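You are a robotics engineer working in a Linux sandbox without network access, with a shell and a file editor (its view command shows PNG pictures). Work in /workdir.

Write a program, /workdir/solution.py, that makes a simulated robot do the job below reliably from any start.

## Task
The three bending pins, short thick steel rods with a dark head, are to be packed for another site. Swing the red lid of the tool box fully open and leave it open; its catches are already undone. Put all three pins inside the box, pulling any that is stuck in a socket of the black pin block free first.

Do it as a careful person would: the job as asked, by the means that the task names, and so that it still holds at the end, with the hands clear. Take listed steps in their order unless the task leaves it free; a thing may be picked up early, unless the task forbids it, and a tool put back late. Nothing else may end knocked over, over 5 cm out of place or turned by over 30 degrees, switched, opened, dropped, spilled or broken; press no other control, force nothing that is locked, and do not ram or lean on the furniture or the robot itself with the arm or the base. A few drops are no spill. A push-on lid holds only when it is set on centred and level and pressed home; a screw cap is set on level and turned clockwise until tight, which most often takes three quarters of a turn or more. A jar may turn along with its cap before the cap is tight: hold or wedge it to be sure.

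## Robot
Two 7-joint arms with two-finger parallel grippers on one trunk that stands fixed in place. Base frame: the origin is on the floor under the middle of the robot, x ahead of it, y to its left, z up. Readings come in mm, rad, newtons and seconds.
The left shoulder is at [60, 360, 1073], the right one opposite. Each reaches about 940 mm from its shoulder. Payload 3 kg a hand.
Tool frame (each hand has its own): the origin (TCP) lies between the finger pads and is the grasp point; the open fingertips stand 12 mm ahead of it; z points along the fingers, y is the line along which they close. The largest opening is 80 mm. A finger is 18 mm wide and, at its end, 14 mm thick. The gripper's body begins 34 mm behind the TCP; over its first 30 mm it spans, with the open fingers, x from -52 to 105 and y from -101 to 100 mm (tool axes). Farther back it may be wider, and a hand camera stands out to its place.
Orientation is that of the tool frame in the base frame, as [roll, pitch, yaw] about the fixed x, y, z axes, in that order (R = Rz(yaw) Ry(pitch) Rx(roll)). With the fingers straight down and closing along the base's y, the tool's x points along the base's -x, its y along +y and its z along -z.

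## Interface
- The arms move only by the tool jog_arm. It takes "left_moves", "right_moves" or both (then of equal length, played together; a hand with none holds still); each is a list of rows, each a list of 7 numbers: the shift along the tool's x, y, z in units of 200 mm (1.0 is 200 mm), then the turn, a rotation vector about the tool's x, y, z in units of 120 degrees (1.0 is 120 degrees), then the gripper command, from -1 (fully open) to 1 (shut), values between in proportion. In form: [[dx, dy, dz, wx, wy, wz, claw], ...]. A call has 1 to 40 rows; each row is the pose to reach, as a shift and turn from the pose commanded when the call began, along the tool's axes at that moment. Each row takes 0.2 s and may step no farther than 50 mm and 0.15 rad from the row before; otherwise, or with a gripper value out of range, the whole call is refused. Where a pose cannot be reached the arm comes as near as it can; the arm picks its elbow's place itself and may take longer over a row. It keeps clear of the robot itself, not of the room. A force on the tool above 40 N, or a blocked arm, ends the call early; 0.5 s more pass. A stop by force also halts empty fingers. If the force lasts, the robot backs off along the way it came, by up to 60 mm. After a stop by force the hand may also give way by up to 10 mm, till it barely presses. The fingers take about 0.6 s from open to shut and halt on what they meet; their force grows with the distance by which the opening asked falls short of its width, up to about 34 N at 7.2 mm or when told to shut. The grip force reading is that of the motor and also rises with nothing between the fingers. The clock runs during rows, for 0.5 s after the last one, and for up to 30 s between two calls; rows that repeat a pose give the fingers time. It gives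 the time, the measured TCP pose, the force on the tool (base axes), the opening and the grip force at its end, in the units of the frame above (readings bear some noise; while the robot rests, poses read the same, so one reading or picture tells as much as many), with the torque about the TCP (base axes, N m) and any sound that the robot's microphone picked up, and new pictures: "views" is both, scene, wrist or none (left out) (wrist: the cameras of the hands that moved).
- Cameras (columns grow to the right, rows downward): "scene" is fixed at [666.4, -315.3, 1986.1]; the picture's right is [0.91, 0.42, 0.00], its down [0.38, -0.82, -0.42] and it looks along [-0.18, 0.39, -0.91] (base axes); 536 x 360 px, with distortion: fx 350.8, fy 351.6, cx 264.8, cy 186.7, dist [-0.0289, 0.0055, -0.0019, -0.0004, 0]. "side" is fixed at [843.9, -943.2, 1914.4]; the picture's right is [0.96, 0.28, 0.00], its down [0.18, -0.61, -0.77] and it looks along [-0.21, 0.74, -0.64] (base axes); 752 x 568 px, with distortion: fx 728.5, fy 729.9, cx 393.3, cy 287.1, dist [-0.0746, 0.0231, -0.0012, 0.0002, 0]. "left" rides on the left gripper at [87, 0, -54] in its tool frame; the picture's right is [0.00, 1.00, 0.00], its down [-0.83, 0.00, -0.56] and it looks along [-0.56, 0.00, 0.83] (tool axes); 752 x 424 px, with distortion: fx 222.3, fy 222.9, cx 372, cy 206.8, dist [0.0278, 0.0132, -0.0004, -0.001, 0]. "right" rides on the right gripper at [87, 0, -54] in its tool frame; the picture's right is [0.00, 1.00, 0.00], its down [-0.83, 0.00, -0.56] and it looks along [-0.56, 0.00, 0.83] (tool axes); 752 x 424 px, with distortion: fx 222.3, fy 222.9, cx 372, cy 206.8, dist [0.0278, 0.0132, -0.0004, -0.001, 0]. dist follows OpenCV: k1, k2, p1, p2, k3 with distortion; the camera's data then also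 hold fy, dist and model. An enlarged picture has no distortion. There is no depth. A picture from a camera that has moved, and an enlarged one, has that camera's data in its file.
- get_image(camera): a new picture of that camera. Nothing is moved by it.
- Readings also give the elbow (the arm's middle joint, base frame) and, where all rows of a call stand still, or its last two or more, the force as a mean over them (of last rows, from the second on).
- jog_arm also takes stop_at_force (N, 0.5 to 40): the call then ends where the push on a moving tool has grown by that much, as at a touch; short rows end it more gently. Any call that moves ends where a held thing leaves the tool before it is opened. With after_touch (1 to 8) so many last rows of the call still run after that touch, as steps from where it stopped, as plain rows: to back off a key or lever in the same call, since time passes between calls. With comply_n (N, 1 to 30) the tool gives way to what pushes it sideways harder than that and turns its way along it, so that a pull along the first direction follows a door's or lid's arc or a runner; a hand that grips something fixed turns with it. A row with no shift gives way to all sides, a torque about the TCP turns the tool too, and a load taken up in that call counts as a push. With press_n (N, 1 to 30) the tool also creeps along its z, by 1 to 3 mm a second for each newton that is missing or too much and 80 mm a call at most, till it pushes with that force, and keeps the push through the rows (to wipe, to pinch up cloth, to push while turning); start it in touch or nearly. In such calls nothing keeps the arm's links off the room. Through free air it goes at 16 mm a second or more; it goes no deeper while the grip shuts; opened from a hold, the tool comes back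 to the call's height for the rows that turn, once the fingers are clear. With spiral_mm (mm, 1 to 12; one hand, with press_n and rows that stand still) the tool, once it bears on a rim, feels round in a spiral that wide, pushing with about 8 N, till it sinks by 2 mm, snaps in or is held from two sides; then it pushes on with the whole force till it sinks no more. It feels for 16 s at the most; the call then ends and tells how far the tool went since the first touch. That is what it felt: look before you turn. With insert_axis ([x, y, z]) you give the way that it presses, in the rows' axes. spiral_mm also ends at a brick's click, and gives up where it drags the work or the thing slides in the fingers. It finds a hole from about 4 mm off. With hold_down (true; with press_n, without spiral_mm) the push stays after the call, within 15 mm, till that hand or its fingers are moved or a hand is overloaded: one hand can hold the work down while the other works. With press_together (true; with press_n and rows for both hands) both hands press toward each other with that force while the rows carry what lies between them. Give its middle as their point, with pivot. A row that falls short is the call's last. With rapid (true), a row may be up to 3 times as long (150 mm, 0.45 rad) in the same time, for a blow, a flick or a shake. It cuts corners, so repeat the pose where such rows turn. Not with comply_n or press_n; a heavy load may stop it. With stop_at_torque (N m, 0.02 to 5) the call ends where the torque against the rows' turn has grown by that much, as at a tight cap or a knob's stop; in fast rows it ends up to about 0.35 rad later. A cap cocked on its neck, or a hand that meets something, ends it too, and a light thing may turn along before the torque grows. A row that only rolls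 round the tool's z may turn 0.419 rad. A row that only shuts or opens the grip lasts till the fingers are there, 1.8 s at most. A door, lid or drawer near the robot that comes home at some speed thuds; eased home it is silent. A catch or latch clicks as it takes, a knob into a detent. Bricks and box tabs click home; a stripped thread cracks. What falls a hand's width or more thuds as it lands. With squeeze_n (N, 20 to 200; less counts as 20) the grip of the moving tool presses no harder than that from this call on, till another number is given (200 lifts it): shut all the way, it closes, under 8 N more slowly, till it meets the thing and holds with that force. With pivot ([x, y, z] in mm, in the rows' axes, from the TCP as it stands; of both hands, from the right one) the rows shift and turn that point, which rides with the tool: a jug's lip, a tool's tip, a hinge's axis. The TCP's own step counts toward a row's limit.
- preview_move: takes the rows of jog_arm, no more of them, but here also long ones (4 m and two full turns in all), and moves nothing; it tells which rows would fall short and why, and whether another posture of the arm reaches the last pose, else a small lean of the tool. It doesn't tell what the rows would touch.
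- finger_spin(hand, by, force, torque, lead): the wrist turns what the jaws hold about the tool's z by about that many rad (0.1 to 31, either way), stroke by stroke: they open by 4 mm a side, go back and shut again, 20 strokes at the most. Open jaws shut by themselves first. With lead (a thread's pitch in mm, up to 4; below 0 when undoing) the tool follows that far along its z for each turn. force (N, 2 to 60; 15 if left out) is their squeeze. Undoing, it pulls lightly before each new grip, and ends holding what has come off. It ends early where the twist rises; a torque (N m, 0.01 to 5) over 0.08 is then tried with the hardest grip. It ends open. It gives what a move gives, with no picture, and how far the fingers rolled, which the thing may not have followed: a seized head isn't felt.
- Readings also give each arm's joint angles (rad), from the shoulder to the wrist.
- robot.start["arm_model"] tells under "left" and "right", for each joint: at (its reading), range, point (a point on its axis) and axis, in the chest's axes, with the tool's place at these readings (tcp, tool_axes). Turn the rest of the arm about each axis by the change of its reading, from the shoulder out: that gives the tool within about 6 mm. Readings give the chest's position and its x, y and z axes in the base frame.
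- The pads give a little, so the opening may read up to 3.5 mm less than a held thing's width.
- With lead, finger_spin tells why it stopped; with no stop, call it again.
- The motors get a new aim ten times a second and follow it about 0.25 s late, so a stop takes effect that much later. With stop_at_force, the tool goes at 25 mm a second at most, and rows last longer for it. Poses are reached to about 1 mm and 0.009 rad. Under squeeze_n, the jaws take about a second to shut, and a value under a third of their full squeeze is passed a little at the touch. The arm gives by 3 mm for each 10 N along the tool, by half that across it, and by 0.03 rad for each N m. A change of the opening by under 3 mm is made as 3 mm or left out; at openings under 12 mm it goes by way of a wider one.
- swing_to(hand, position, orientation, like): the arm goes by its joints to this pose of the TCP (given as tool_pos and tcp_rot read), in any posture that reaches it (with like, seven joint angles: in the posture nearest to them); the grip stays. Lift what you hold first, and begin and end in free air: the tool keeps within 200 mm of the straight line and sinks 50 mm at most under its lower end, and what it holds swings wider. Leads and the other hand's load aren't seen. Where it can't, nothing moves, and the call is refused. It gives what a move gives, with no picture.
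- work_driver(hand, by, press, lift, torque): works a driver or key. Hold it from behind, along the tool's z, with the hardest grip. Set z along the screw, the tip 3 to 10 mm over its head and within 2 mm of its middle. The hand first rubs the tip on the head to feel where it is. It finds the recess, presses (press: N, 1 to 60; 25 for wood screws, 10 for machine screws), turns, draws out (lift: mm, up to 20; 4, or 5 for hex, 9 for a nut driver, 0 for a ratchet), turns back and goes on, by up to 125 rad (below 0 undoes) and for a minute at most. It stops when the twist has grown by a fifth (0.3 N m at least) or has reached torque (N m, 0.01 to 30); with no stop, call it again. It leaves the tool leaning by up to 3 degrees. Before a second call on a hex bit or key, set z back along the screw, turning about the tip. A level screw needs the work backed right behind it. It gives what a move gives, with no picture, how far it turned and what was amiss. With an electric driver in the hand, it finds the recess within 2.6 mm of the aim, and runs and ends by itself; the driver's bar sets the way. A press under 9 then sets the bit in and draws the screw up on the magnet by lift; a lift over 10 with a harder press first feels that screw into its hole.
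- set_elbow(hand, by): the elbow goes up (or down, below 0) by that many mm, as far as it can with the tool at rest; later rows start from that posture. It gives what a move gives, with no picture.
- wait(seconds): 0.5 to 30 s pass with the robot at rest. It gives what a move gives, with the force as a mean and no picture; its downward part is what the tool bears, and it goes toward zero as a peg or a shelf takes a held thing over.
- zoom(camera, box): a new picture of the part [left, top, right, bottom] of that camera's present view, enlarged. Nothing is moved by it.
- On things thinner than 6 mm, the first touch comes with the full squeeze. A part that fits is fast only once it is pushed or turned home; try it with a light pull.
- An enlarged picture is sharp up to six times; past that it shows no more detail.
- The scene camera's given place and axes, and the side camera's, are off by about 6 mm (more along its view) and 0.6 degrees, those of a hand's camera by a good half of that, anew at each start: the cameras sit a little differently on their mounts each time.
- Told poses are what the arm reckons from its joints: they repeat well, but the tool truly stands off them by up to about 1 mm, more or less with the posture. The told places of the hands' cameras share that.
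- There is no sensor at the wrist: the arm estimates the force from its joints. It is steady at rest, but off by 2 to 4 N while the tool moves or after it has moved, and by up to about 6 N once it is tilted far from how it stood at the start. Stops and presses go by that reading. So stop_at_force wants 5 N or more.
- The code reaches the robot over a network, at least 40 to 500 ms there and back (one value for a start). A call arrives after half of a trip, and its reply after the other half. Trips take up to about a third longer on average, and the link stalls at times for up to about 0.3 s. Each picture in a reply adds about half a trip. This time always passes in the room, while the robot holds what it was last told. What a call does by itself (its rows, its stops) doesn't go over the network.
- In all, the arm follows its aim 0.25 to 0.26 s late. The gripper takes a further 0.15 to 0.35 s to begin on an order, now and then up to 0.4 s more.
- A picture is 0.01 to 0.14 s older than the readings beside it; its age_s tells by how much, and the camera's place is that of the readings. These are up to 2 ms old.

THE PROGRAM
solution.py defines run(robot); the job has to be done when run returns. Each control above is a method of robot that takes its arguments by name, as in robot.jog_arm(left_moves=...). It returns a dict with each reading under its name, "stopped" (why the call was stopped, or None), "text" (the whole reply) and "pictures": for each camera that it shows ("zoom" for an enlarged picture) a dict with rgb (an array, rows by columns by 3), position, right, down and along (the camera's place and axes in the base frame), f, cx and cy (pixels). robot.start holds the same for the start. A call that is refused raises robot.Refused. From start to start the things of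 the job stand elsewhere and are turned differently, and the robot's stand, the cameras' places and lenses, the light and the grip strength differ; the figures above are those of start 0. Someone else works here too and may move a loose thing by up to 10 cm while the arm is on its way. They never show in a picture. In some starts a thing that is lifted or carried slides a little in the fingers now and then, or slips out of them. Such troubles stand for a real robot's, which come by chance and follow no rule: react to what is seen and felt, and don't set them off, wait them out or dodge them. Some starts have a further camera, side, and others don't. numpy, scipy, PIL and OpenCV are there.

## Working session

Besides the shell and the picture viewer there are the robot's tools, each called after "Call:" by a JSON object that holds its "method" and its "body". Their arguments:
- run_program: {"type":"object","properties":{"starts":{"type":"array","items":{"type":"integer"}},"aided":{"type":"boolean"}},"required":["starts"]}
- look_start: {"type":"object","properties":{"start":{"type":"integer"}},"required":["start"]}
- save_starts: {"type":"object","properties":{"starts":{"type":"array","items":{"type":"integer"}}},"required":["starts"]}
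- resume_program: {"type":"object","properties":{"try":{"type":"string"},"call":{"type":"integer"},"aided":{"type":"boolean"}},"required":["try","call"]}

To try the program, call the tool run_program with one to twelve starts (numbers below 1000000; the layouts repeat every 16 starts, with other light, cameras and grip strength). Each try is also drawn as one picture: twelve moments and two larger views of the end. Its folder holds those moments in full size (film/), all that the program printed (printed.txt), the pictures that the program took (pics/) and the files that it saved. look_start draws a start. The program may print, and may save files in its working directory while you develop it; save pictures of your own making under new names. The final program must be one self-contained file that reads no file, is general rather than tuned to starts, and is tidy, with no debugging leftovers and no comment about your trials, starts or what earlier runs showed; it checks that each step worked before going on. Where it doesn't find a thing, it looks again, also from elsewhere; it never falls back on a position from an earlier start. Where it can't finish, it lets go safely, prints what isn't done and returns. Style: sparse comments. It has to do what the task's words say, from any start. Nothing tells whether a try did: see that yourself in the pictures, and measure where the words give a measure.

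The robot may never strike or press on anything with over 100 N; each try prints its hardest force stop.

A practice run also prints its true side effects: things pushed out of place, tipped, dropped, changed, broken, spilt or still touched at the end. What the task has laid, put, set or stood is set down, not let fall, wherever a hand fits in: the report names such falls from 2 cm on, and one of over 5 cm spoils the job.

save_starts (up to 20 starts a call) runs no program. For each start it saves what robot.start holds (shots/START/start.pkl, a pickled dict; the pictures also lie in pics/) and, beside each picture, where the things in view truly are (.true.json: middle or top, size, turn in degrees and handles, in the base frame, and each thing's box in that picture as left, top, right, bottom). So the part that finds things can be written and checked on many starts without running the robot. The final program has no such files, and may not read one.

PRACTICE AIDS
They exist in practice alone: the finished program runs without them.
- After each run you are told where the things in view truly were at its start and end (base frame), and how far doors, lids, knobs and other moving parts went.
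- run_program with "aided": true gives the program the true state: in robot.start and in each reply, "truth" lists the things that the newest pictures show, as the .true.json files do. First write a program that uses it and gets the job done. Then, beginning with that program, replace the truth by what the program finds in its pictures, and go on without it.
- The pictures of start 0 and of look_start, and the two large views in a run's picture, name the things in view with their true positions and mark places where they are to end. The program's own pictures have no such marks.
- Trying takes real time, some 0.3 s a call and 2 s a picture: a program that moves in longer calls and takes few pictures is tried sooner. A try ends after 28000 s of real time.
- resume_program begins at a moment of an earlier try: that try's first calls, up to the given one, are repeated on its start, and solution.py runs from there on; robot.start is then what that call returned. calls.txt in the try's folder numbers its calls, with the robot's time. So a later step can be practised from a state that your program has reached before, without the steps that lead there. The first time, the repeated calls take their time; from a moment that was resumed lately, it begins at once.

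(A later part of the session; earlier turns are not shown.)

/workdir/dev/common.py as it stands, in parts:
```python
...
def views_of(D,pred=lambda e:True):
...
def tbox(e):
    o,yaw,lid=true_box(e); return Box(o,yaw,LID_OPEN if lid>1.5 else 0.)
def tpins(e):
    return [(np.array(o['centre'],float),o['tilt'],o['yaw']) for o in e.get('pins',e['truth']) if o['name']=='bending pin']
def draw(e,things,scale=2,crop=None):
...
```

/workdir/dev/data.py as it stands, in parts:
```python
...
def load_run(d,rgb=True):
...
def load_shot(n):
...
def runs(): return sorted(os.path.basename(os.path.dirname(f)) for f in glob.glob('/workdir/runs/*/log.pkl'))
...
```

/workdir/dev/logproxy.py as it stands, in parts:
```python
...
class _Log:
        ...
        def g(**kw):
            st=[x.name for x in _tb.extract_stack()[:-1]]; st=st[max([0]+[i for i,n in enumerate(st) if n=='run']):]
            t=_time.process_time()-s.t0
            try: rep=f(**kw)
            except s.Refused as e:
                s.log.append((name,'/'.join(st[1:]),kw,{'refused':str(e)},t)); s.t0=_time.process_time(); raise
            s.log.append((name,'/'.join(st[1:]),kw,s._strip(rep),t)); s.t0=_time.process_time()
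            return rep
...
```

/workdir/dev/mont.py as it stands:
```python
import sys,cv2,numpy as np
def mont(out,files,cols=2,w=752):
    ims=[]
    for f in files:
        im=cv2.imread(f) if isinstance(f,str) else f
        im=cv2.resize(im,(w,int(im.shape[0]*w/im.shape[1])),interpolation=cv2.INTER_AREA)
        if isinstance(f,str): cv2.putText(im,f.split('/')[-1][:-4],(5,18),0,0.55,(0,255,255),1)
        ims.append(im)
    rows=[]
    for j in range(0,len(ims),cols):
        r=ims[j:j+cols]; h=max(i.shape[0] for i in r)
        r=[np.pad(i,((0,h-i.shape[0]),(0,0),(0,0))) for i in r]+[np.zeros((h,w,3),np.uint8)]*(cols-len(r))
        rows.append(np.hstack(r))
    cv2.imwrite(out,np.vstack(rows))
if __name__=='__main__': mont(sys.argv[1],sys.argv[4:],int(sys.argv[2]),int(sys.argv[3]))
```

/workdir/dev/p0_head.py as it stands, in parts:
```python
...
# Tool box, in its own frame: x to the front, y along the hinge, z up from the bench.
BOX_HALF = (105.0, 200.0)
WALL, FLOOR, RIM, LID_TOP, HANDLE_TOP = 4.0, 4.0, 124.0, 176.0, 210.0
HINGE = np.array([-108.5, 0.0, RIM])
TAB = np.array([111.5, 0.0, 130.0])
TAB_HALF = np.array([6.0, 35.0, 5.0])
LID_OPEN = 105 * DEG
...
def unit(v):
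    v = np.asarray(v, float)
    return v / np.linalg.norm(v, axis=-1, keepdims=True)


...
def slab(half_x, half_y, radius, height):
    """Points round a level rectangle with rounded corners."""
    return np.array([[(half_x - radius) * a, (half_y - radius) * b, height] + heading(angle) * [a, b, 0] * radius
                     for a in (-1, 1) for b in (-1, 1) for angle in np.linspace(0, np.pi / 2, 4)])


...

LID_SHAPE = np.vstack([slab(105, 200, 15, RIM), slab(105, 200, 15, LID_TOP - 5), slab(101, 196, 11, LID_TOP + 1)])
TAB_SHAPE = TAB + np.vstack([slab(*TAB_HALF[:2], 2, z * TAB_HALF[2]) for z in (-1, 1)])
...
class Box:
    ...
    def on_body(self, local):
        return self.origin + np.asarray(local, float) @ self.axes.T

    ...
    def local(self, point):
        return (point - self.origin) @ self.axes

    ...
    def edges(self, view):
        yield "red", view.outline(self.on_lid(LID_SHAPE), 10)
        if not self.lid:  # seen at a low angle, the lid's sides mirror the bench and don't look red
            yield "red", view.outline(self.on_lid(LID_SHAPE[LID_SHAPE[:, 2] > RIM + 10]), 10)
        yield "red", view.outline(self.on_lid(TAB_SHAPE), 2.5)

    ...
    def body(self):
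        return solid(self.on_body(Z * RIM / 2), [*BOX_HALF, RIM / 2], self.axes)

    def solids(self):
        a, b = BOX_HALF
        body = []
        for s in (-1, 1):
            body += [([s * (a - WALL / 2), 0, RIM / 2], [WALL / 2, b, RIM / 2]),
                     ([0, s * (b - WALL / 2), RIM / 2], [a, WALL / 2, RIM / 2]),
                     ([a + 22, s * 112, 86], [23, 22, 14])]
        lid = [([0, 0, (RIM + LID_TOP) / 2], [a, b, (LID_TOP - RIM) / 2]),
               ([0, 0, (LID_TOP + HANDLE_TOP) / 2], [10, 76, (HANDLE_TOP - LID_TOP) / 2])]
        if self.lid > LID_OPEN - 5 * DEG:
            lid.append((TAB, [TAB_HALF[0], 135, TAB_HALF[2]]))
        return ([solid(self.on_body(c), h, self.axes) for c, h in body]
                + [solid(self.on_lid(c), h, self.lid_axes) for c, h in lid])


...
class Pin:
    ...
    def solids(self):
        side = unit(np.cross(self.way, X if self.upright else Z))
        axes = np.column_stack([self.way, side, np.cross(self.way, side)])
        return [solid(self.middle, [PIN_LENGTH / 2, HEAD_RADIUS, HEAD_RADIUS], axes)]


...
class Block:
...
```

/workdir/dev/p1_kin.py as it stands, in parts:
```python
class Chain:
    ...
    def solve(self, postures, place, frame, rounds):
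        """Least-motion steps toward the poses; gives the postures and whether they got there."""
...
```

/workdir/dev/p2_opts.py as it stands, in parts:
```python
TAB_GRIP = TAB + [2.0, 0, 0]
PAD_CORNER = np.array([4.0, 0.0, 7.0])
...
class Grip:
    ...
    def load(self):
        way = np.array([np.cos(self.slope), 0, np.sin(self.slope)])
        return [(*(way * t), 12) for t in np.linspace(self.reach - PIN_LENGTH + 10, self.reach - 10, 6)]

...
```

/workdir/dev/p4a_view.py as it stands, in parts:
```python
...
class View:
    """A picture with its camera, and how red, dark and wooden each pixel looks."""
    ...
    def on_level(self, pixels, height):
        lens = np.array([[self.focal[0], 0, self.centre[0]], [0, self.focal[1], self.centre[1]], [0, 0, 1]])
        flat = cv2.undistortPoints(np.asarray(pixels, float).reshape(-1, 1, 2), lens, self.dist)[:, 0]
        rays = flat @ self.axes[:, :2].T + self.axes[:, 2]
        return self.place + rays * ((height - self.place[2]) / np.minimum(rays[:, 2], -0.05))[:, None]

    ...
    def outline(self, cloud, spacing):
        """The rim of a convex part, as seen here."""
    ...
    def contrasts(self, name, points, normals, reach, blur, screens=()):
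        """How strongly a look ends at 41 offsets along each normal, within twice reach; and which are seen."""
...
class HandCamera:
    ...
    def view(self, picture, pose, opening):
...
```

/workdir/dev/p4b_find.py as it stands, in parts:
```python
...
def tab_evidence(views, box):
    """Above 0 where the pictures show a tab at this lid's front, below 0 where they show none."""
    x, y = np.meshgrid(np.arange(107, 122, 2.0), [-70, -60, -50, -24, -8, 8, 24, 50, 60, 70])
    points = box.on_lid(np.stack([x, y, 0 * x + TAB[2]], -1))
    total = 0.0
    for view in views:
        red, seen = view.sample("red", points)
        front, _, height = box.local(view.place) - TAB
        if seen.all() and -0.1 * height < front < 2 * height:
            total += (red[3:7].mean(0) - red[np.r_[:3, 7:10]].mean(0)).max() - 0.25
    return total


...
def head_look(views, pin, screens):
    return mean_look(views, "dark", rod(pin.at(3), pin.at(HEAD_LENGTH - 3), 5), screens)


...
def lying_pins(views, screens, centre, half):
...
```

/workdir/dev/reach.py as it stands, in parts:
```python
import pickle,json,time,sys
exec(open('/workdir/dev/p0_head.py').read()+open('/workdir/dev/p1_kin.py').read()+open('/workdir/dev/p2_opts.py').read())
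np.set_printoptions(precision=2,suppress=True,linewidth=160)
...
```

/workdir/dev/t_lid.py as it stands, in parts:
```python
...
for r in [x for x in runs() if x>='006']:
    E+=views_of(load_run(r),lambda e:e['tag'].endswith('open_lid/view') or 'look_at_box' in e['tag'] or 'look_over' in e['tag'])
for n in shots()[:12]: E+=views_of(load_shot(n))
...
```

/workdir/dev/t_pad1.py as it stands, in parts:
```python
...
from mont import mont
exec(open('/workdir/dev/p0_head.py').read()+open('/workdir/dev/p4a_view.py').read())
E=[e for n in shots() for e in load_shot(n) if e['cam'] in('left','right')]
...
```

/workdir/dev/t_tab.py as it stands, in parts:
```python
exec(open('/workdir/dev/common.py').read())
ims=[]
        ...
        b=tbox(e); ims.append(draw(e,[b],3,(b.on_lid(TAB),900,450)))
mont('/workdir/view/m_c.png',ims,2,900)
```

```bash
cd /workdir; python3 - <<'EOF'
import re
p='dev/p0_head.py'; s=open(p).read()
s=s.replace("HINGE = np.array([-108.5, 0.0, RIM])","HINGE = np.array([-105.5, 0.0, RIM])")
s=s.replace("TAB = np.array([111.5, 0.0, 130.0])","TAB = np.array([113.0, 0.0, 130.0])")
s=s.replace("TAB_HALF = np.array([6.0, 35.0, 5.0])","TAB_HALF = np.array([7.5, 35.0, 5.0])")
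s=s.replace("([a + 22, s * 112, 86], [23, 22, 14])","([a + 24, s * 112, 86], [24, 22, 14])")
s=s.replace("LID_SHAPE = np.vstack([slab(105, 200, 15, RIM), slab(105, 200, 15, LID_TOP - 5), slab(101, 196, 11, LID_TOP + 1)])",
 "LID_SHAPE = np.vstack([slab(104.5, 199.5, 15, RIM), slab(104.5, 199.5, 15, LID_TOP - 5),\n                       slab(100, 196, 11, LID_TOP + 1)])")
open(p,'w').write(s)
p='dev/p2_opts.py'; s=open(p).read()
s=s.replace("TAB_GRIP = TAB + [2.0, 0, 0]","TAB_GRIP = TAB + [3.0, 0, 0]")
open(p,'w').write(s)
p='dev/p4b_find.py'; s=open(p).read()
s=s.replace("np.arange(107, 122, 2.0)","np.arange(109, 124, 2.0)")
open(p,'w').write(s)
for p in('dev/data.py','dev/truth_eyes.py'):
    s=open(p).read().replace('108.5','105.5'); open(p,'w').write(s)
EOF
python3 dev/t_find2.py tab; python3 dev/t_find2.py box | cut -c1-60,100-200
```

```text
start16 19 right [-0.95  0.   -0.3 ] [ 0.8 -0.5  0. ] -0.0 s0.49 [ 0.8 -0.7  0. ] -0.1 s0.49 [ 0.8 -0.7  0. ] -0.0 s0.49 perp [ 3.6 -3.   0.7] s0.47 4dof [-3.3  0.8 -1.1] s0.60
start16 21 right [-0.98  0.   -0.2 ] [ 0.7 -0.7  0. ] -0.3 s0.64 [ 0.5 -0.7  0. ] -0.3 s0.64 [ 0.4 -0.2  0. ] -0.1 s0.64 perp [-4.1  6.6 -0.2] s0.56 4dof [ 0.8 -1.2  0. ] s0.64
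start19 21 left [-0.06  0.01 -1.  ] [0.  0.8 0. ] 0.4 s0.75 [0.2 1.  0. ] 0.3 s0.74 [0.1 1.  0. ] 0.4 s0.75 perp [0.  0.8 0.1] s0.75 4dof [ 0.   0.7 -3.2] s0.75
start19 23 left [ 0.04  0.   -1.  ] [-0.3  1.2  0. ] 0.2 s0.99 [-0.2  1.2  0. ] 0.2 s0.99 [-0.3  1.3  0. ] 0.2 s0.99 perp [-0.3  1.1  0. ] s0.98 4dof [-0.1  0.7 -2.9] s0.99
start22 20 left [-0.04  0.01 -1.  ] [-0.1  1.6  0. ] 0.3 s0.79 [-0.1  1.6  0. ] 0.3 s0.78 [-0.2  1.6  0. ] 0.4 s0.78 perp [-0.1  1.5  0.1] s0.78 4dof [-0.2  1.3 -4. ] s0.79
start22 22 left [ 0.05  0.01 -1.  ] [-0.5  1.9  0. ] 0.5 s0.88 [-0.4  1.9  0. ] 0.5 s0.88 [-0.5  2.   0. ] 0.5 s0.87 perp [-0.4  2.   0.2] s0.88 4dof [-0.4  1.4 -3.1] s0.89
start28 21 left [ 0.1   0.   -0.99] [-0.4 -0.2  0. ] 0.0 s0.69 [-0.4 -0.9  0. ] 0.1 s0.70 [-0.4 -1.   0. ] 0.1 s0.71 perp [-1.1 -0.5 -0. ] s0.69 4dof [-0.1 -0.  -2.9] s0.70
start28 23 left [ 0.19  0.   -0.98] [-0.1 -0.3  0. ] 0.2 s0.64 [-0.1 -0.9  0. ] 0.2 s0.64 [-0.1 -0.1  0. ] 0.2 s0.64 perp [-0.3 -0.3 -0.2] s0.63 4dof [ 1.2  0.8 -6.9] s0.65
start16 4 left lid 0.0 [ 0.3 -0.8] -0.1 s0.92 [ 0.1 -0.5] -0 -0.   1.1] wronglid 0.01 ev 0.75 0.00
start16 37 left lid 1.8 [-1.  -0.9] -0.3 s0.75 [-1.2 -0.9] -2 -1.3 -1.2] wronglid 0.01 ev 0.00 0.00
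start16 57 left lid 1.8 [-0.3 -0.6] -0.6 s0.75 [-0.5 -0.7] -5 -1.  -1.9] wronglid 0.01 ev 0.00 0.00
start16 129 left lid 1.8 [-0.8 -0.4] -0.5 s0.75 [-0.6 -0.6] .5 -0.6 -1.9] wronglid 0.02 ev 0.00 0.00
start19 5 left lid 0.0 [ 0.7 -2.7] 0.3 s0.90 [ 0.6 -2.7] 0.2.7  2.4] wronglid 0.13 ev 0.75 0.00
start19 36 left lid 1.8 [-1.2  0.3] 0.8 s0.73 [-1.3 -0.2] 0.0.7 -2.4] wronglid 0.01 ev 0.75 0.00
start19 54 left lid 1.8 [-0.9  1.1] 1.0 s0.78 [-0.5 -1.6] 0.1.6 -1.9] wronglid 0.01 ev 0.00 0.00
start19 88 left lid 1.8 [-1.  -0.7] 0.3 s0.75 [-0.7 -1.3] 0.0.3  0.5] wronglid 0.01 ev 0.00 0.00
start19 112 left lid 1.8 [-0.9 -0.3] 0.5 s0.78 [-1.   0.7] 0-0.7 -1.7] wronglid 0.01 ev 0.00 0.00
start19 127 left lid 1.8 [-0.8 -0.8] 0.4 s0.78 [-0.5 -1.9] 0-0.3 -1.2] wronglid 0.01 ev 0.00 0.00
start19 141 left lid 1.8 [-0.8 -1.3] 0.2 s0.78 [-0.7 -1.4] 0-0.2 -1.2] wronglid 0.01 ev 0.00 0.00
start19 247 left lid 1.8 [-1.1 -0.8] 0.4 s0.80 [-1.1 -1.2] 0-2.7 -1.3] wronglid 0.01 ev 0.00 0.00
start19 262 left lid 1.8 [-1.1  0.1] 0.5 s0.80 [-1.1  0.3] 0-1.  -1.6] wronglid 0.01 ev 0.00 0.00
start19 277 left lid 1.8 [-0.8 -0.1] 0.4 s0.80 [-0.8 -0.4] 0-1.5 -1.7] wronglid 0.01 ev 0.00 0.00
start19 292 left lid 1.8 [-0.9 -0.2] 0.4 s0.80 [-0.6 -1.3] 0-0.9 -0.8] wronglid 0.01 ev 0.00 0.00
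start22 4 left lid 0.0 [1.  0.6] 0.4 s0.92 [0.9 0.4] 0.4 s0.wronglid 0.14 ev 0.75 0.00
start22 35 left lid 1.8 [5.5 2.8] 1.7 s0.66 [5.3 3. ] 1.7 s0.5] wronglid 0.01 ev 0.75 0.00
start22 174 left lid 1.8 [-1.1  0.5] 0.2 s0.80 [-1.1  0.2] 0-1.  -2. ] wronglid 0.01 ev 0.00 0.00
start28 4 left lid 0.0 [1.5 1.5] -0.0 s0.89 [1.4 1.4] 0.0 s0 wronglid 0.14 ev 0.75 0.00
start28 36 left lid 1.8 [ 6.2 -1.9] -1.9 s0.59 [ 6.1 -1.7] -4.3 -2.9] wronglid 0.05 ev 0.75 0.00
start28 97 left lid 1.8 [-0.4  3. ] 0.2 s0.80 [-0.4  3.5] 0.2.6 -2.4] wronglid 0.05 ev 0.00 0.00
```

```bash
cd /workdir; cat > dev/t_body.py <<'EOF'
exec(open('/workdir/dev/common.py').read())
E=[]
for r in [x for x in runs() if x>='006']:
    E+=views_of(load_run(r),lambda e:'/lay/' in e['tag'] or 'look_at_box' in e['tag'] or 'look_over' in e['tag'])
from collections import defaultdict
S=defaultdict(list); BODY=np.vstack([slab(105,200,15,z) for z in(0,RIM)]); ims=[]
class B:
    def __init__(s,b): s.b=b
    def edges(s,v):
        yield 'dark',v.outline(s.b.on_body(BODY),10)
        yield from s.b.edges(v)
for e in E:
    b=tbox(e); v=e['view']
    if not b.lid: continue
    pts,nrm=v.outline(b.on_body(BODY),10)
    c,seen=v.contrasts('dark',pts,nrm,4,.8)
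    off=(c.argmax(1)-20)*.4; ok=seen&(c.max(1)>.3)
    for l,m,o,d in zip(b.local(pts)[ok],(nrm@b.axes)[ok],off[ok],np.linalg.norm(pts-v.place,axis=1)[ok]):
        side='front' if l[0]>98 and abs(l[1])<180 else 'back' if l[0]<-98 and abs(l[1])<180 else 'end' if abs(l[1])>194 and abs(l[0])<85 else None
        if side: S[(side,int(round(l[2])),'near' if d<260 else 'far','n|' if abs(m[2])>.7 else 'n-')].append(o)
    if (e['run'][-2:],e['i']) in(('22',35),('28',36),('16',80),('16',99),('28',53),('22',77)): ims.append(draw(e,[B(b)],1.25))
for k in sorted(S):
    if len(S[k])>15: print(k,len(S[k]),np.percentile(S[k],[25,50,75]).round(1))
mont('/workdir/view/m_c.png',ims,2,940)
EOF
python3 dev/t_body.py
```

```text
('back', 0, 'far', 'n|') 91 [-4.2 -3.2 -2.4]
('back', 124, 'far', 'n-') 695 [-4.8 -4.  -0.4]
('back', 124, 'far', 'n|') 166 [-5.1 -3.6  0.8]
('back', 124, 'near', 'n-') 96 [-0.8 -0.4  2.8]
('back', 124, 'near', 'n|') 81 [-3.6 -3.2  2. ]
('end', 0, 'far', 'n-') 50 [-2.8 -1.6 -0.4]
('end', 124, 'far', 'n-') 635 [-2.8 -1.6 -1.2]
('end', 124, 'far', 'n|') 209 [-2.8 -2.4 -1.6]
('end', 124, 'near', 'n-') 72 [-2.4 -1.6 -0.8]
('end', 124, 'near', 'n|') 177 [-2.4 -2.  -1.6]
('front', 0, 'far', 'n-') 589 [-3.2 -2.4  5.2]
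('front', 124, 'far', 'n-') 148 [-2.8 -2.2 -0.4]
('front', 124, 'far', 'n|') 251 [-3.2 -2.8 -1.6]
('front', 124, 'near', 'n-') 86 [-4.  -2.8 -0.4]
('front', 124, 'near', 'n|') 152 [-3.2 -2.4 -1.9]
```

View /workdir/view/m_c.png

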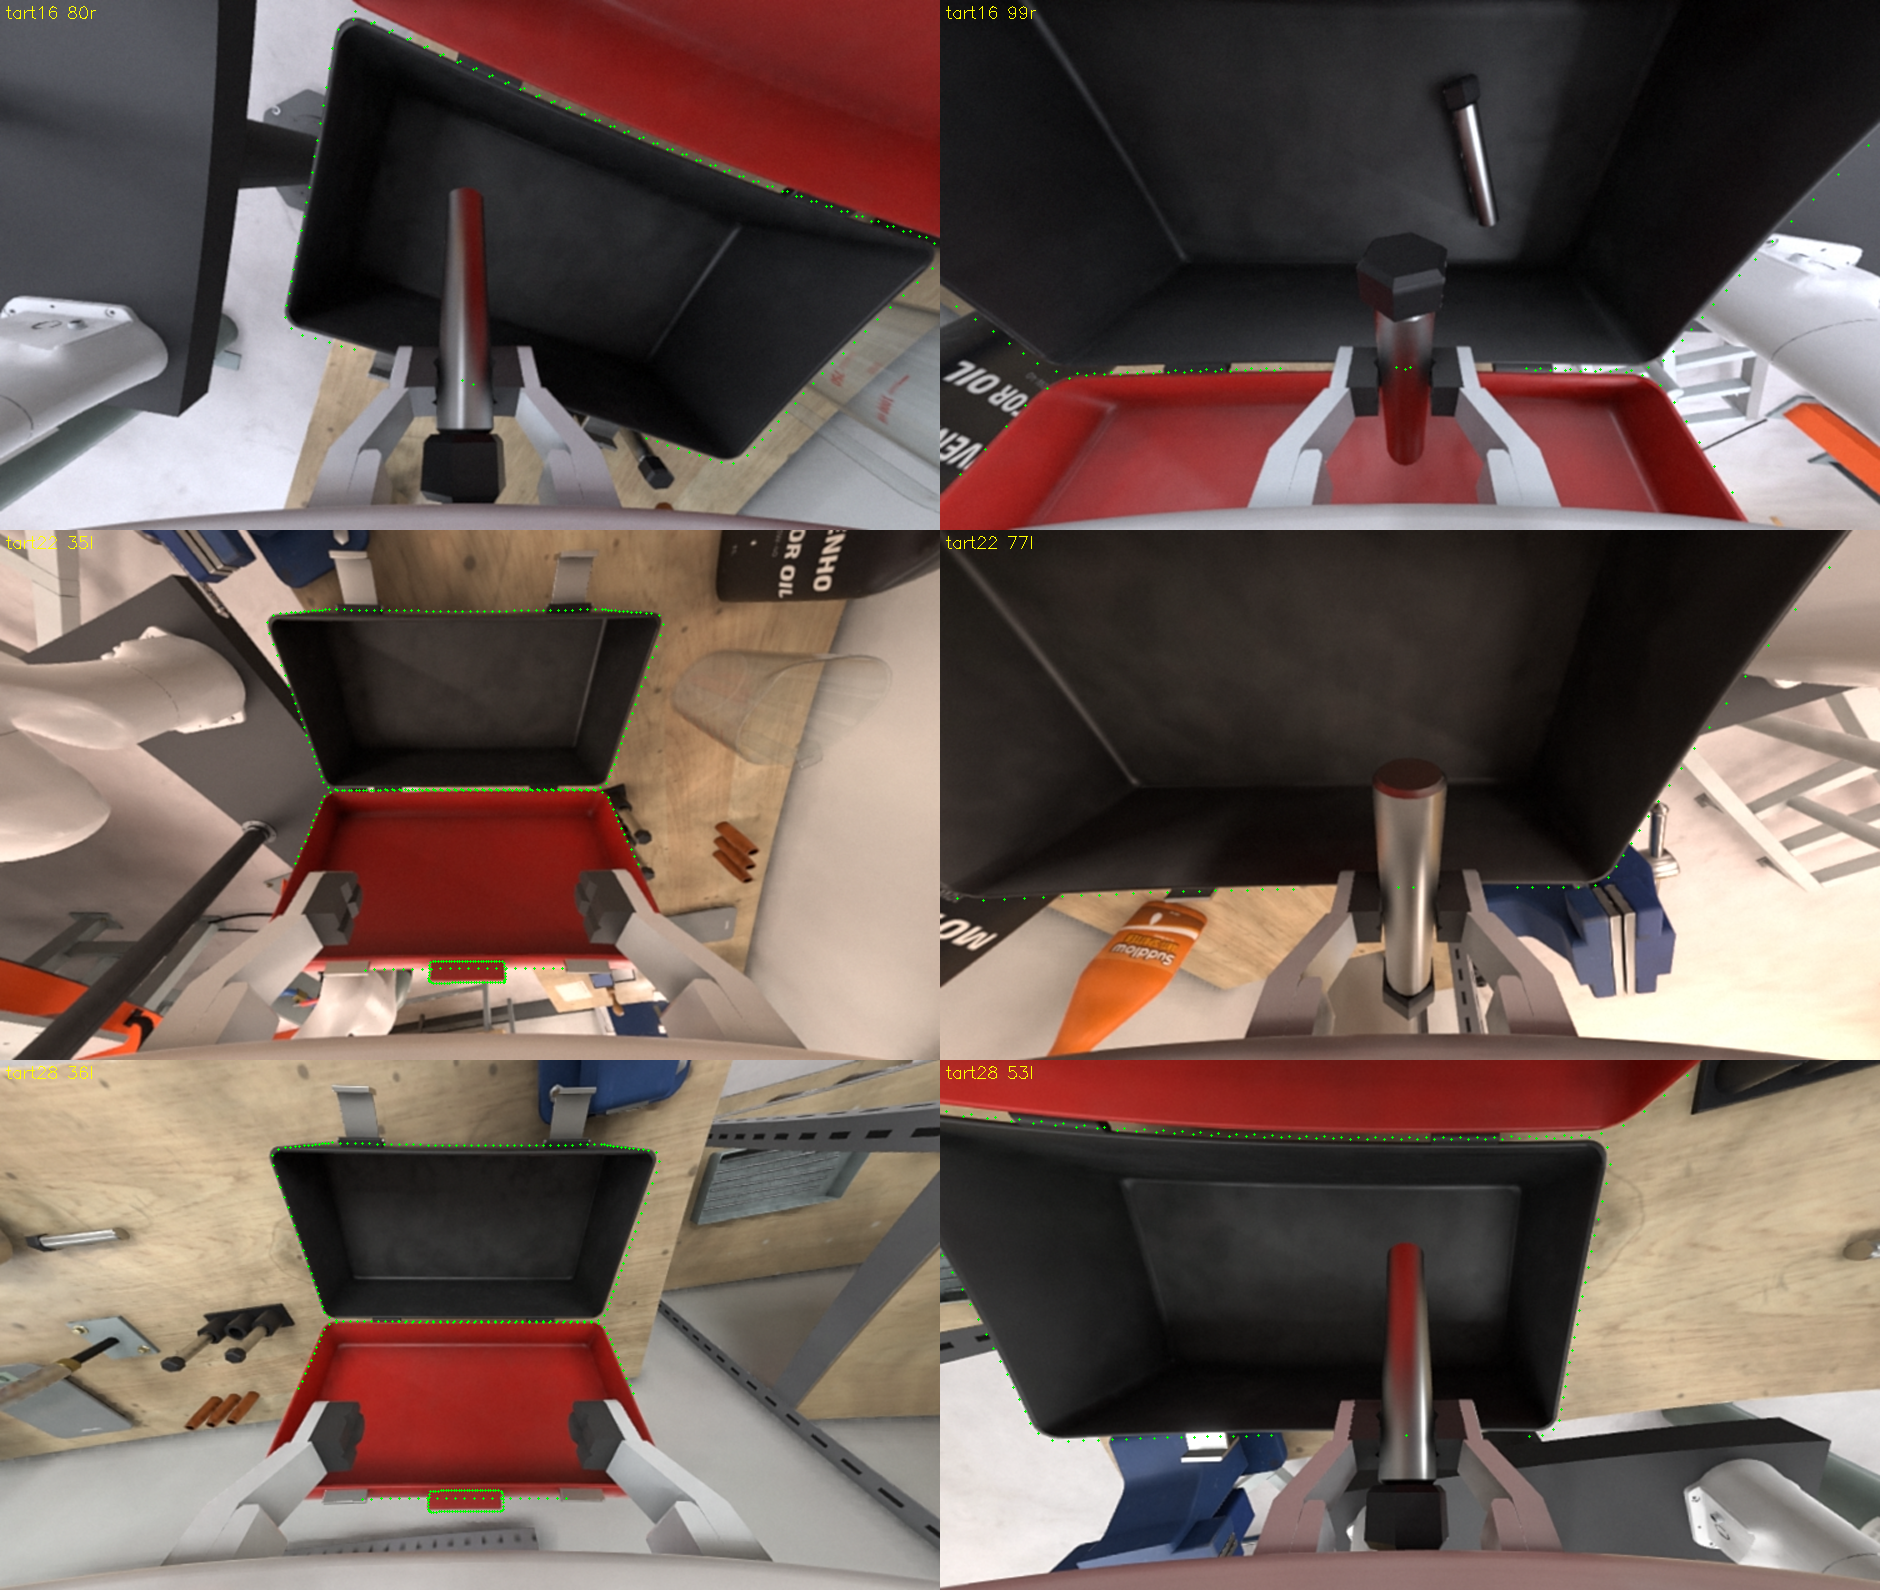

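```bash
cd /workdir; python3 - <<'EOF'
import json,glob,collections
for n in (0,3,6,12):
    T={}
    for f in glob.glob(f'shots/{n}/pics/*.true.json'):
        for o in json.load(open(f))['things']: T[(o['name'],tuple(o['centre']))]=o
    print(n,[(k[0],[int(x) for x in k[1]],[int(x) for x in o.get('size',[])]) for k,o in sorted(T.items())])
EOF
python3 dev/mont.py view/m_d.png 4 470 $(for i in 0 1 2 3 4 5 6 7 8 9 10 11 12 13 14 15; do echo shots/$i/pics/000_scene.png; done)
```

```text
0 [('bending pin', [620, -217, 910], [26, 23, 115]), ('bending pin', [798, -130, 965], [26, 23, 115]), ('bending pin', [798, -30, 965], [26, 23, 115]), ('tool box', [643, 110, 963], [400, 223, 127]), ('tool box lid', [643, 109, 1067], [])]
3 [('bending pin', [570, -267, 910], [26, 23, 115]), ('bending pin', [748, -180, 965], [26, 23, 115]), ('bending pin', [748, -80, 965], [26, 23, 115]), ('tool box', [559, 190, 963], [400, 223, 127]), ('tool box lid', [559, 191, 1067], [])]
6 [('bending pin', [570, -317, 910], [26, 23, 115]), ('bending pin', [748, -230, 965], [26, 23, 115]), ('bending pin', [748, -130, 965], [26, 23, 115]), ('right tool box catch', [507, 344, 986], []), ('tool box', [560, 179, 963], [400, 223, 127]), ('tool box lid', [560, 180, 1067], [])]
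12 [('bending pin', [570, -267, 910], [26, 23, 115]), ('bending pin', [748, -180, 965], [26, 23, 115]), ('bending pin', [748, -80, 965], [26, 23, 115]), ('left tool box catch', [518, 439, 986], []), ('right tool box catch', [481, 218, 986], []), ('tool box', [629, 306, 963], [400, 223, 127]), ('tool box lid', [628, 306, 1067], [])]
```

View /workdir/view/m_d.png

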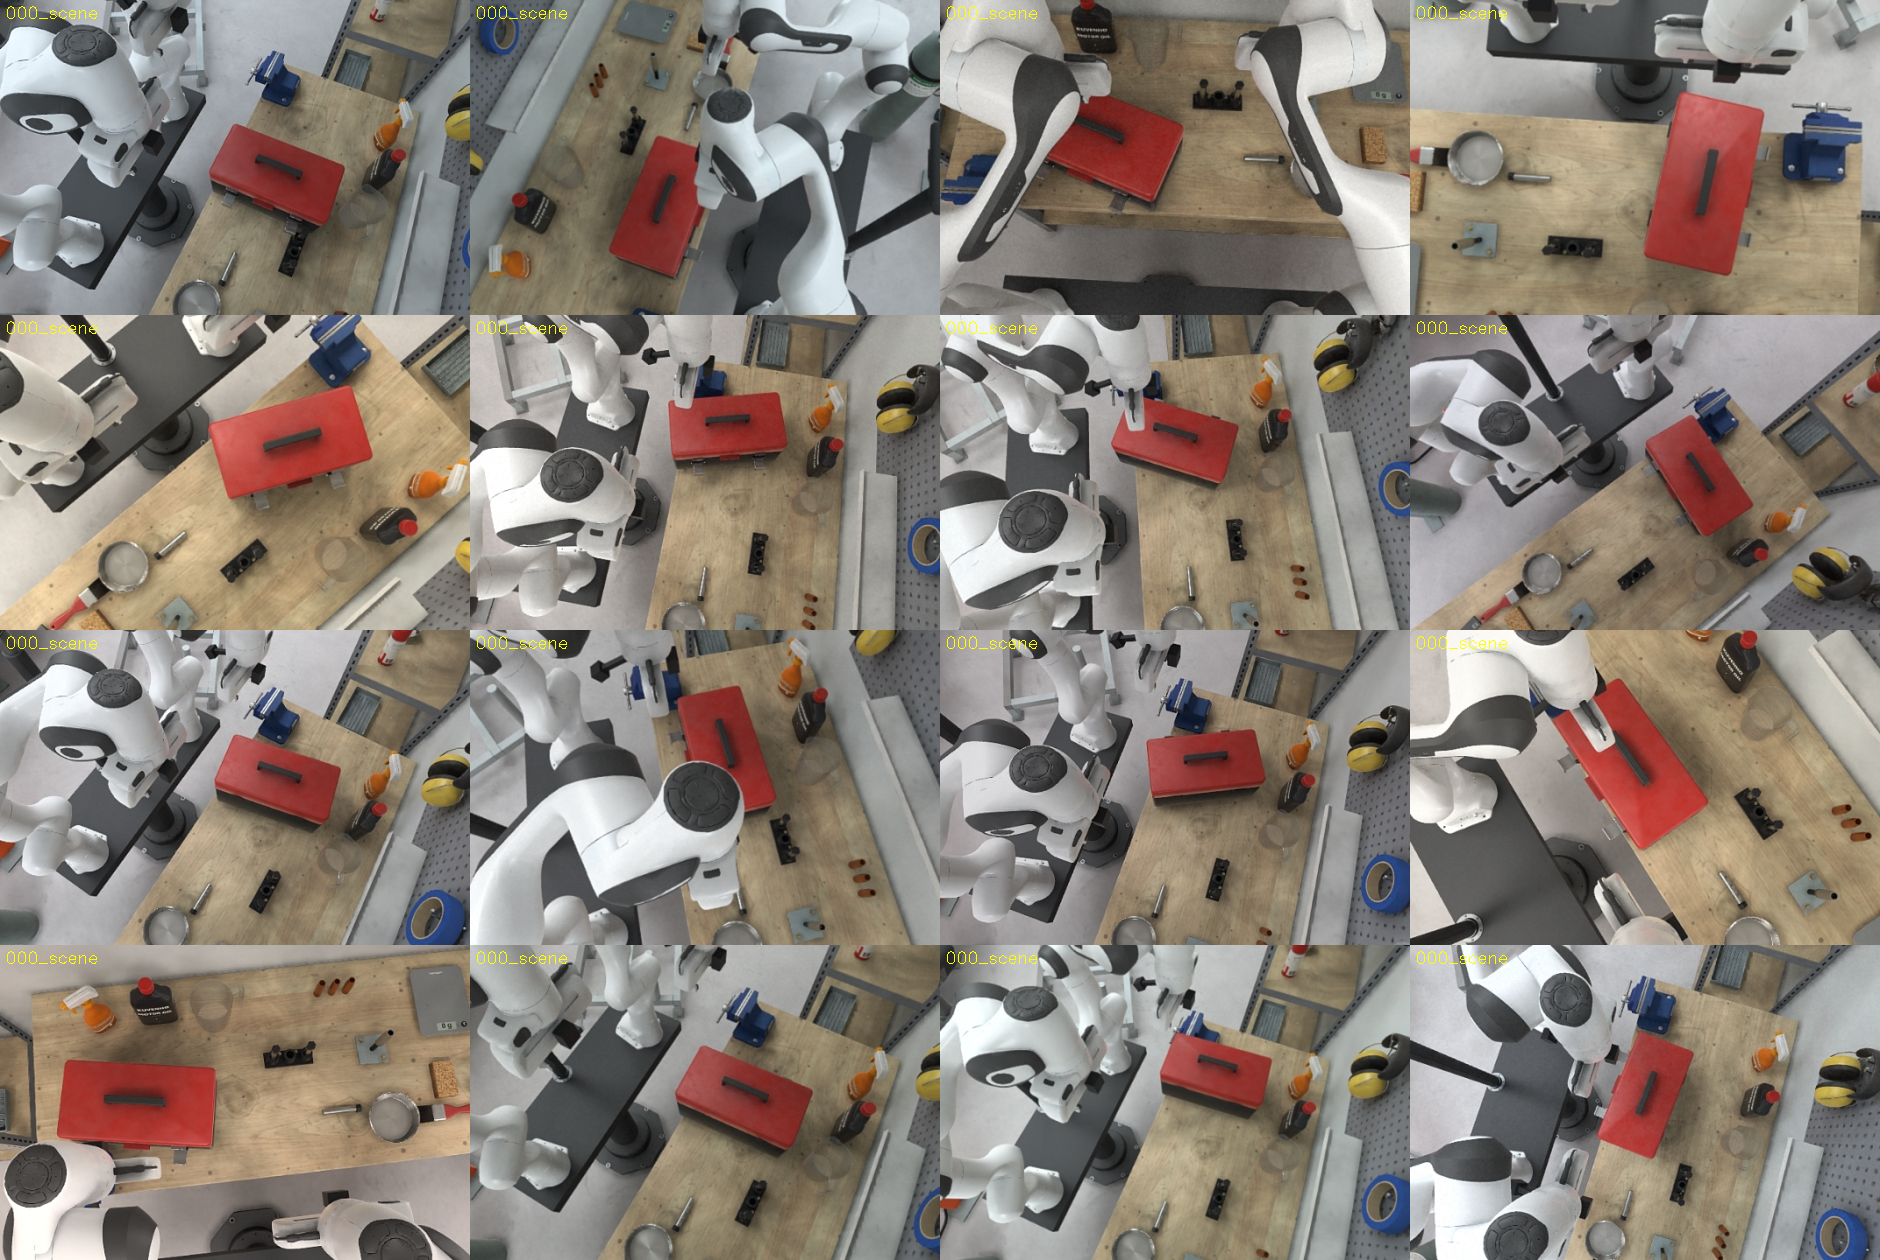

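```bash
cd /workdir; python3 - <<'EOF'
p='dev/p0_head.py'; s=open(p).read()
s=s.replace("BOX_HALF = (105.0, 200.0)","BOX_HALF = (103.0, 198.5)")
s=s.replace("LID_SHAPE = np.vstack([","BODY_SHAPE = np.vstack([slab(*BOX_HALF, 15, z) for z in (0, RIM)])\nLID_SHAPE = np.vstack([")
s=s.replace("""        if not self.lid:  # seen""","""        if self.lid:
            yield "dark", view.outline(self.on_body(BODY_SHAPE), 10)
        else:  # seen""")
s=s.replace("([a + 24, s * 112, 86], [24, 22, 14])","([a + 25, s * 112, 86], [25, 22, 14])")
s=s.replace("lid = [([0, 0, (RIM + LID_TOP) / 2], [a, b, (LID_TOP - RIM) / 2]),","lid = [([0, 0, (RIM + LID_TOP) / 2], [a + 1.5, b + 1, (LID_TOP - RIM) / 2]),")
open(p,'w').write(s)
EOF
cat > dev/t_clut.py <<'EOF'
exec(open('/workdir/dev/common.py').read())
obs={'oil':{12:(166.5,45.6),4:(465.3,242.9),9:(400.3,73),1:(55.9,223.5)},'spray':{12:(89,54.7),4:(518.9,184.7),9:(372.9,14.8),1:(28.5,298.8)},
'jug':{12:(240.6,62.7),4:(387.7,279.4),9:(396.9,148.3),1:(108.3,188.2)},'vice':{3:(482.4,148.3),4:(379.8,28.5),0:(310.2,82.1)}}
for k,o in obs.items():
    A=np.zeros((3,3)); B=np.zeros(3); R=[]
    for n,uv in o.items():
        e=[e for e in load_shot(n) if e['cam']=='scene'][0]; v=View(e['pic'],np.array([.12,.22,165]))
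        blk=np.mean([c for c,t,y in tpins(e) if t<10],0); blk[2]=900
        d=unit(v.on_level([uv],900)[0]-v.place); P=np.eye(3)-np.outer(d,d); A+=P; B+=P@(v.place-blk); R.append((P,v.place-blk))
    x=np.linalg.solve(A,B); print(k,x.round(),[round(np.linalg.norm(P@(x-c))) for P,c in R])
EOF
python3 dev/t_clut.py; python3 dev/t_find2.py box | cut -c1-110 | grep -v "start19 [12]"
```

```text
oil [174. 376. 245.] [14, 8, 8, 15]
spray [160. 561. 244.] [8, 11, 6, 12]
jug [154. 215. 125.] [9, 6, 7, 4]
vice [-349.  653.   73.] [9, 12, 4]
start16 4 left lid 0.0 [ 0.3 -0.8] -0.1 s0.92 [ 0.1 -0.5] -0.1 s0.92 [ 0.2 -0.6] -0.1 s0.92 z [ 0.7 -0.   1.1]
start16 37 left lid 1.8 [0.1 0.1] -0.2 s0.81 [0.1 0.4] -0.2 s0.81 [0.  0.3] -0.2 s0.81 z [-0.6  0.3 -0.7] wron
start16 57 left lid 1.8 [0.6 0.5] -0.4 s0.82 [0.6 0.6] -0.4 s0.81 [0.7 0.5] -0.4 s0.82 z [-0.3  0.5 -1.6] wron
start16 129 left lid 1.8 [0.5 0.8] -0.4 s0.82 [0.5 0.9] -0.4 s0.81 [0.3 0.8] -0.4 s0.82 z [-0.6  0.9 -1.7] wro
start19 5 left lid 0.0 [ 0.7 -2.7] 0.3 s0.90 [ 0.6 -2.7] 0.2 s0.90 [ 0.8 -2.7] 0.3 s0.90 z [ 1.1 -0.7  2.4] wr
start19 36 left lid 1.8 [-1.1  0. ] 0.7 s0.80 [-1.  -0.1] 0.7 s0.81 [ 3.8 -1.8] -0.4 s0.75 z [-0.7 -1.3 -2. ] 
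start19 54 left lid 1.8 [-0.6 -0.9] 0.6 s0.84 [-0.6 -1. ] 0.6 s0.84 [-0.7 -0.9] 0.6 s0.84 z [-0.1 -2.  -1.9] w
start19 88 left lid 1.8 [-0.8 -1.4] 0.2 s0.81 [-0.7 -1.3] 0.2 s0.81 [-1.2  0.3] 0.6 s0.81 z [-0.9 -1.3 -0.8] w
start22 4 left lid 0.0 [1.  0.6] 0.4 s0.92 [0.9 0.4] 0.4 s0.92 [0.9 0.3] 0.4 s0.92 z [1.2 1.  1.1] wronglid 0.
start22 35 left lid 1.8 [4.2 0.8] -0.2 s0.79 [ 2.8 -0.2] 0.5 s0.82 [3.1 0.1] 0.6 s0.84 z [ 1.9 -0.1 -1.9] wron
start22 174 left lid 1.8 [-1.1  0.9] 0.3 s0.85 [-1.  1.] 0.3 s0.85 [-1.1  0.8] 0.3 s0.85 z [ 2.2 -0.1 -1.5] wr
start28 4 left lid 0.0 [1.5 1.5] -0.0 s0.89 [1.4 1.4] 0.0 s0.89 [1.6 1.4] 0.0 s0.89 z [2.1 2.  1.2] wronglid 0
start28 36 left lid 1.8 [1.9 3.6] 0.2 s0.82 [1.8 3.7] 0.2 s0.82 [1.8 3.9] 0.2 s0.82 z [ 0.2  2.9 -2.9] wrongli
start28 97 left lid 1.8 [0.3 3.4] 0.4 s0.85 [0.3 3.5] 0.4 s0.85 [0.4 3.4] 0.4 s0.85 z [-0.6  2.  -2.4] wrongli
```

```bash
cd /workdir; cat > dev/t_find3.py <<'EOF'
exec(open('/workdir/dev/common.py').read())
rng=np.random.default_rng(0); ims=[]
class Both:
    def __init__(s,k,p): s.k,s.p=k,p; s.middle=p.middle
    def moved(s,a,b): return Both(s.k.moved(a,b),s.p.moved(a,b))
    def edges(s,v): yield from s.k.edges(v); yield from s.p.edges(v)
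for r in (sys.argv[1:] or [x for x in runs() if x>='006']):
    D=views_of(load_run(r)); blk=None
    for e in D:
        up=[c for c,t,y in tpins(e) if t<10]
        if blk is None and len(up)==2: blk=Block(np.array([*np.mean(up,0)[:2],900]),np.pi/2)
        if not e['tag'].endswith('pick/view'): continue
        v=e['view']; b=tbox(e); tcp=e['pose'][0]
        c,t,y=min(tpins(e),key=lambda p:np.linalg.norm(p[0]-tcp)); scr=b.solids()+[b.body()]
        if t<10:
            p=Pin(np.array([*c[:2],1023.]),-Z); g=p.moved(rng.normal(0,3,3)*[1,1,0],0*Z); R=e['pose'][1]; ax=np.column_stack([np.cross(R[:,1],Z),R[:,1]])
            f,s=fit([v],g,10,turns=(),screens=scr); f2,s2=fit([v],Both(blk.moved(g.top-p.top,0*Z),g),10,turns=(),screens=scr)
            print(r[-7:],e['i'],'UP',((f.top-p.top)@ax).round(1),f'{s:.2f}',((f2.p.top-p.top)@ax).round(1),f'{s2:.2f}',np.round(head_look([v],f,scr),2)); ims.append(draw(e,[f],1.5,(p.middle,400,400)))
        else:
            t0=time.time(); L=lying_pins([v],scr+blk.solids(),np.array([*tcp[:2],911]),(170,170))
            print(r[-7:],e['i'],f'LY h{tcp[2]-900:.0f}',' '.join(f"({a:.2f} {s:.2f} {h:.2f} d{np.linalg.norm((p.middle-c)[:2]):.0f})" for a,s,h,p in L),f'{time.time()-t0:.1f}s')
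            if L: ims.append(draw(e,[L[0][3]],1.5,(c,400,400)))
mont('/workdir/view/m_c.png',ims[:48],8,240)
EOF
python3 dev/t_find3.py
```

```text
start16 44 LY h124 (1.56 0.93 0.98 d1) (0.98 0.46 1.00 d174) (0.93 0.35 1.00 d177) (0.77 0.27 0.00 d128) (0.73 0.35 0.00 d95) 0.2sTraceback (most recent call last):
  File "/workdir/dev/t_find3.py", line 22, in <module>
    if L: ims.append(draw(e,[L[0][3]],1.5,(c,400,400)))
                     ~~~~^^^^^^^^^^^^^^^^^^^^^^^^^^^^^
  File "<string>", line 27, in draw
TypeError: slice indices must be integers or None or have an __index__ method
```

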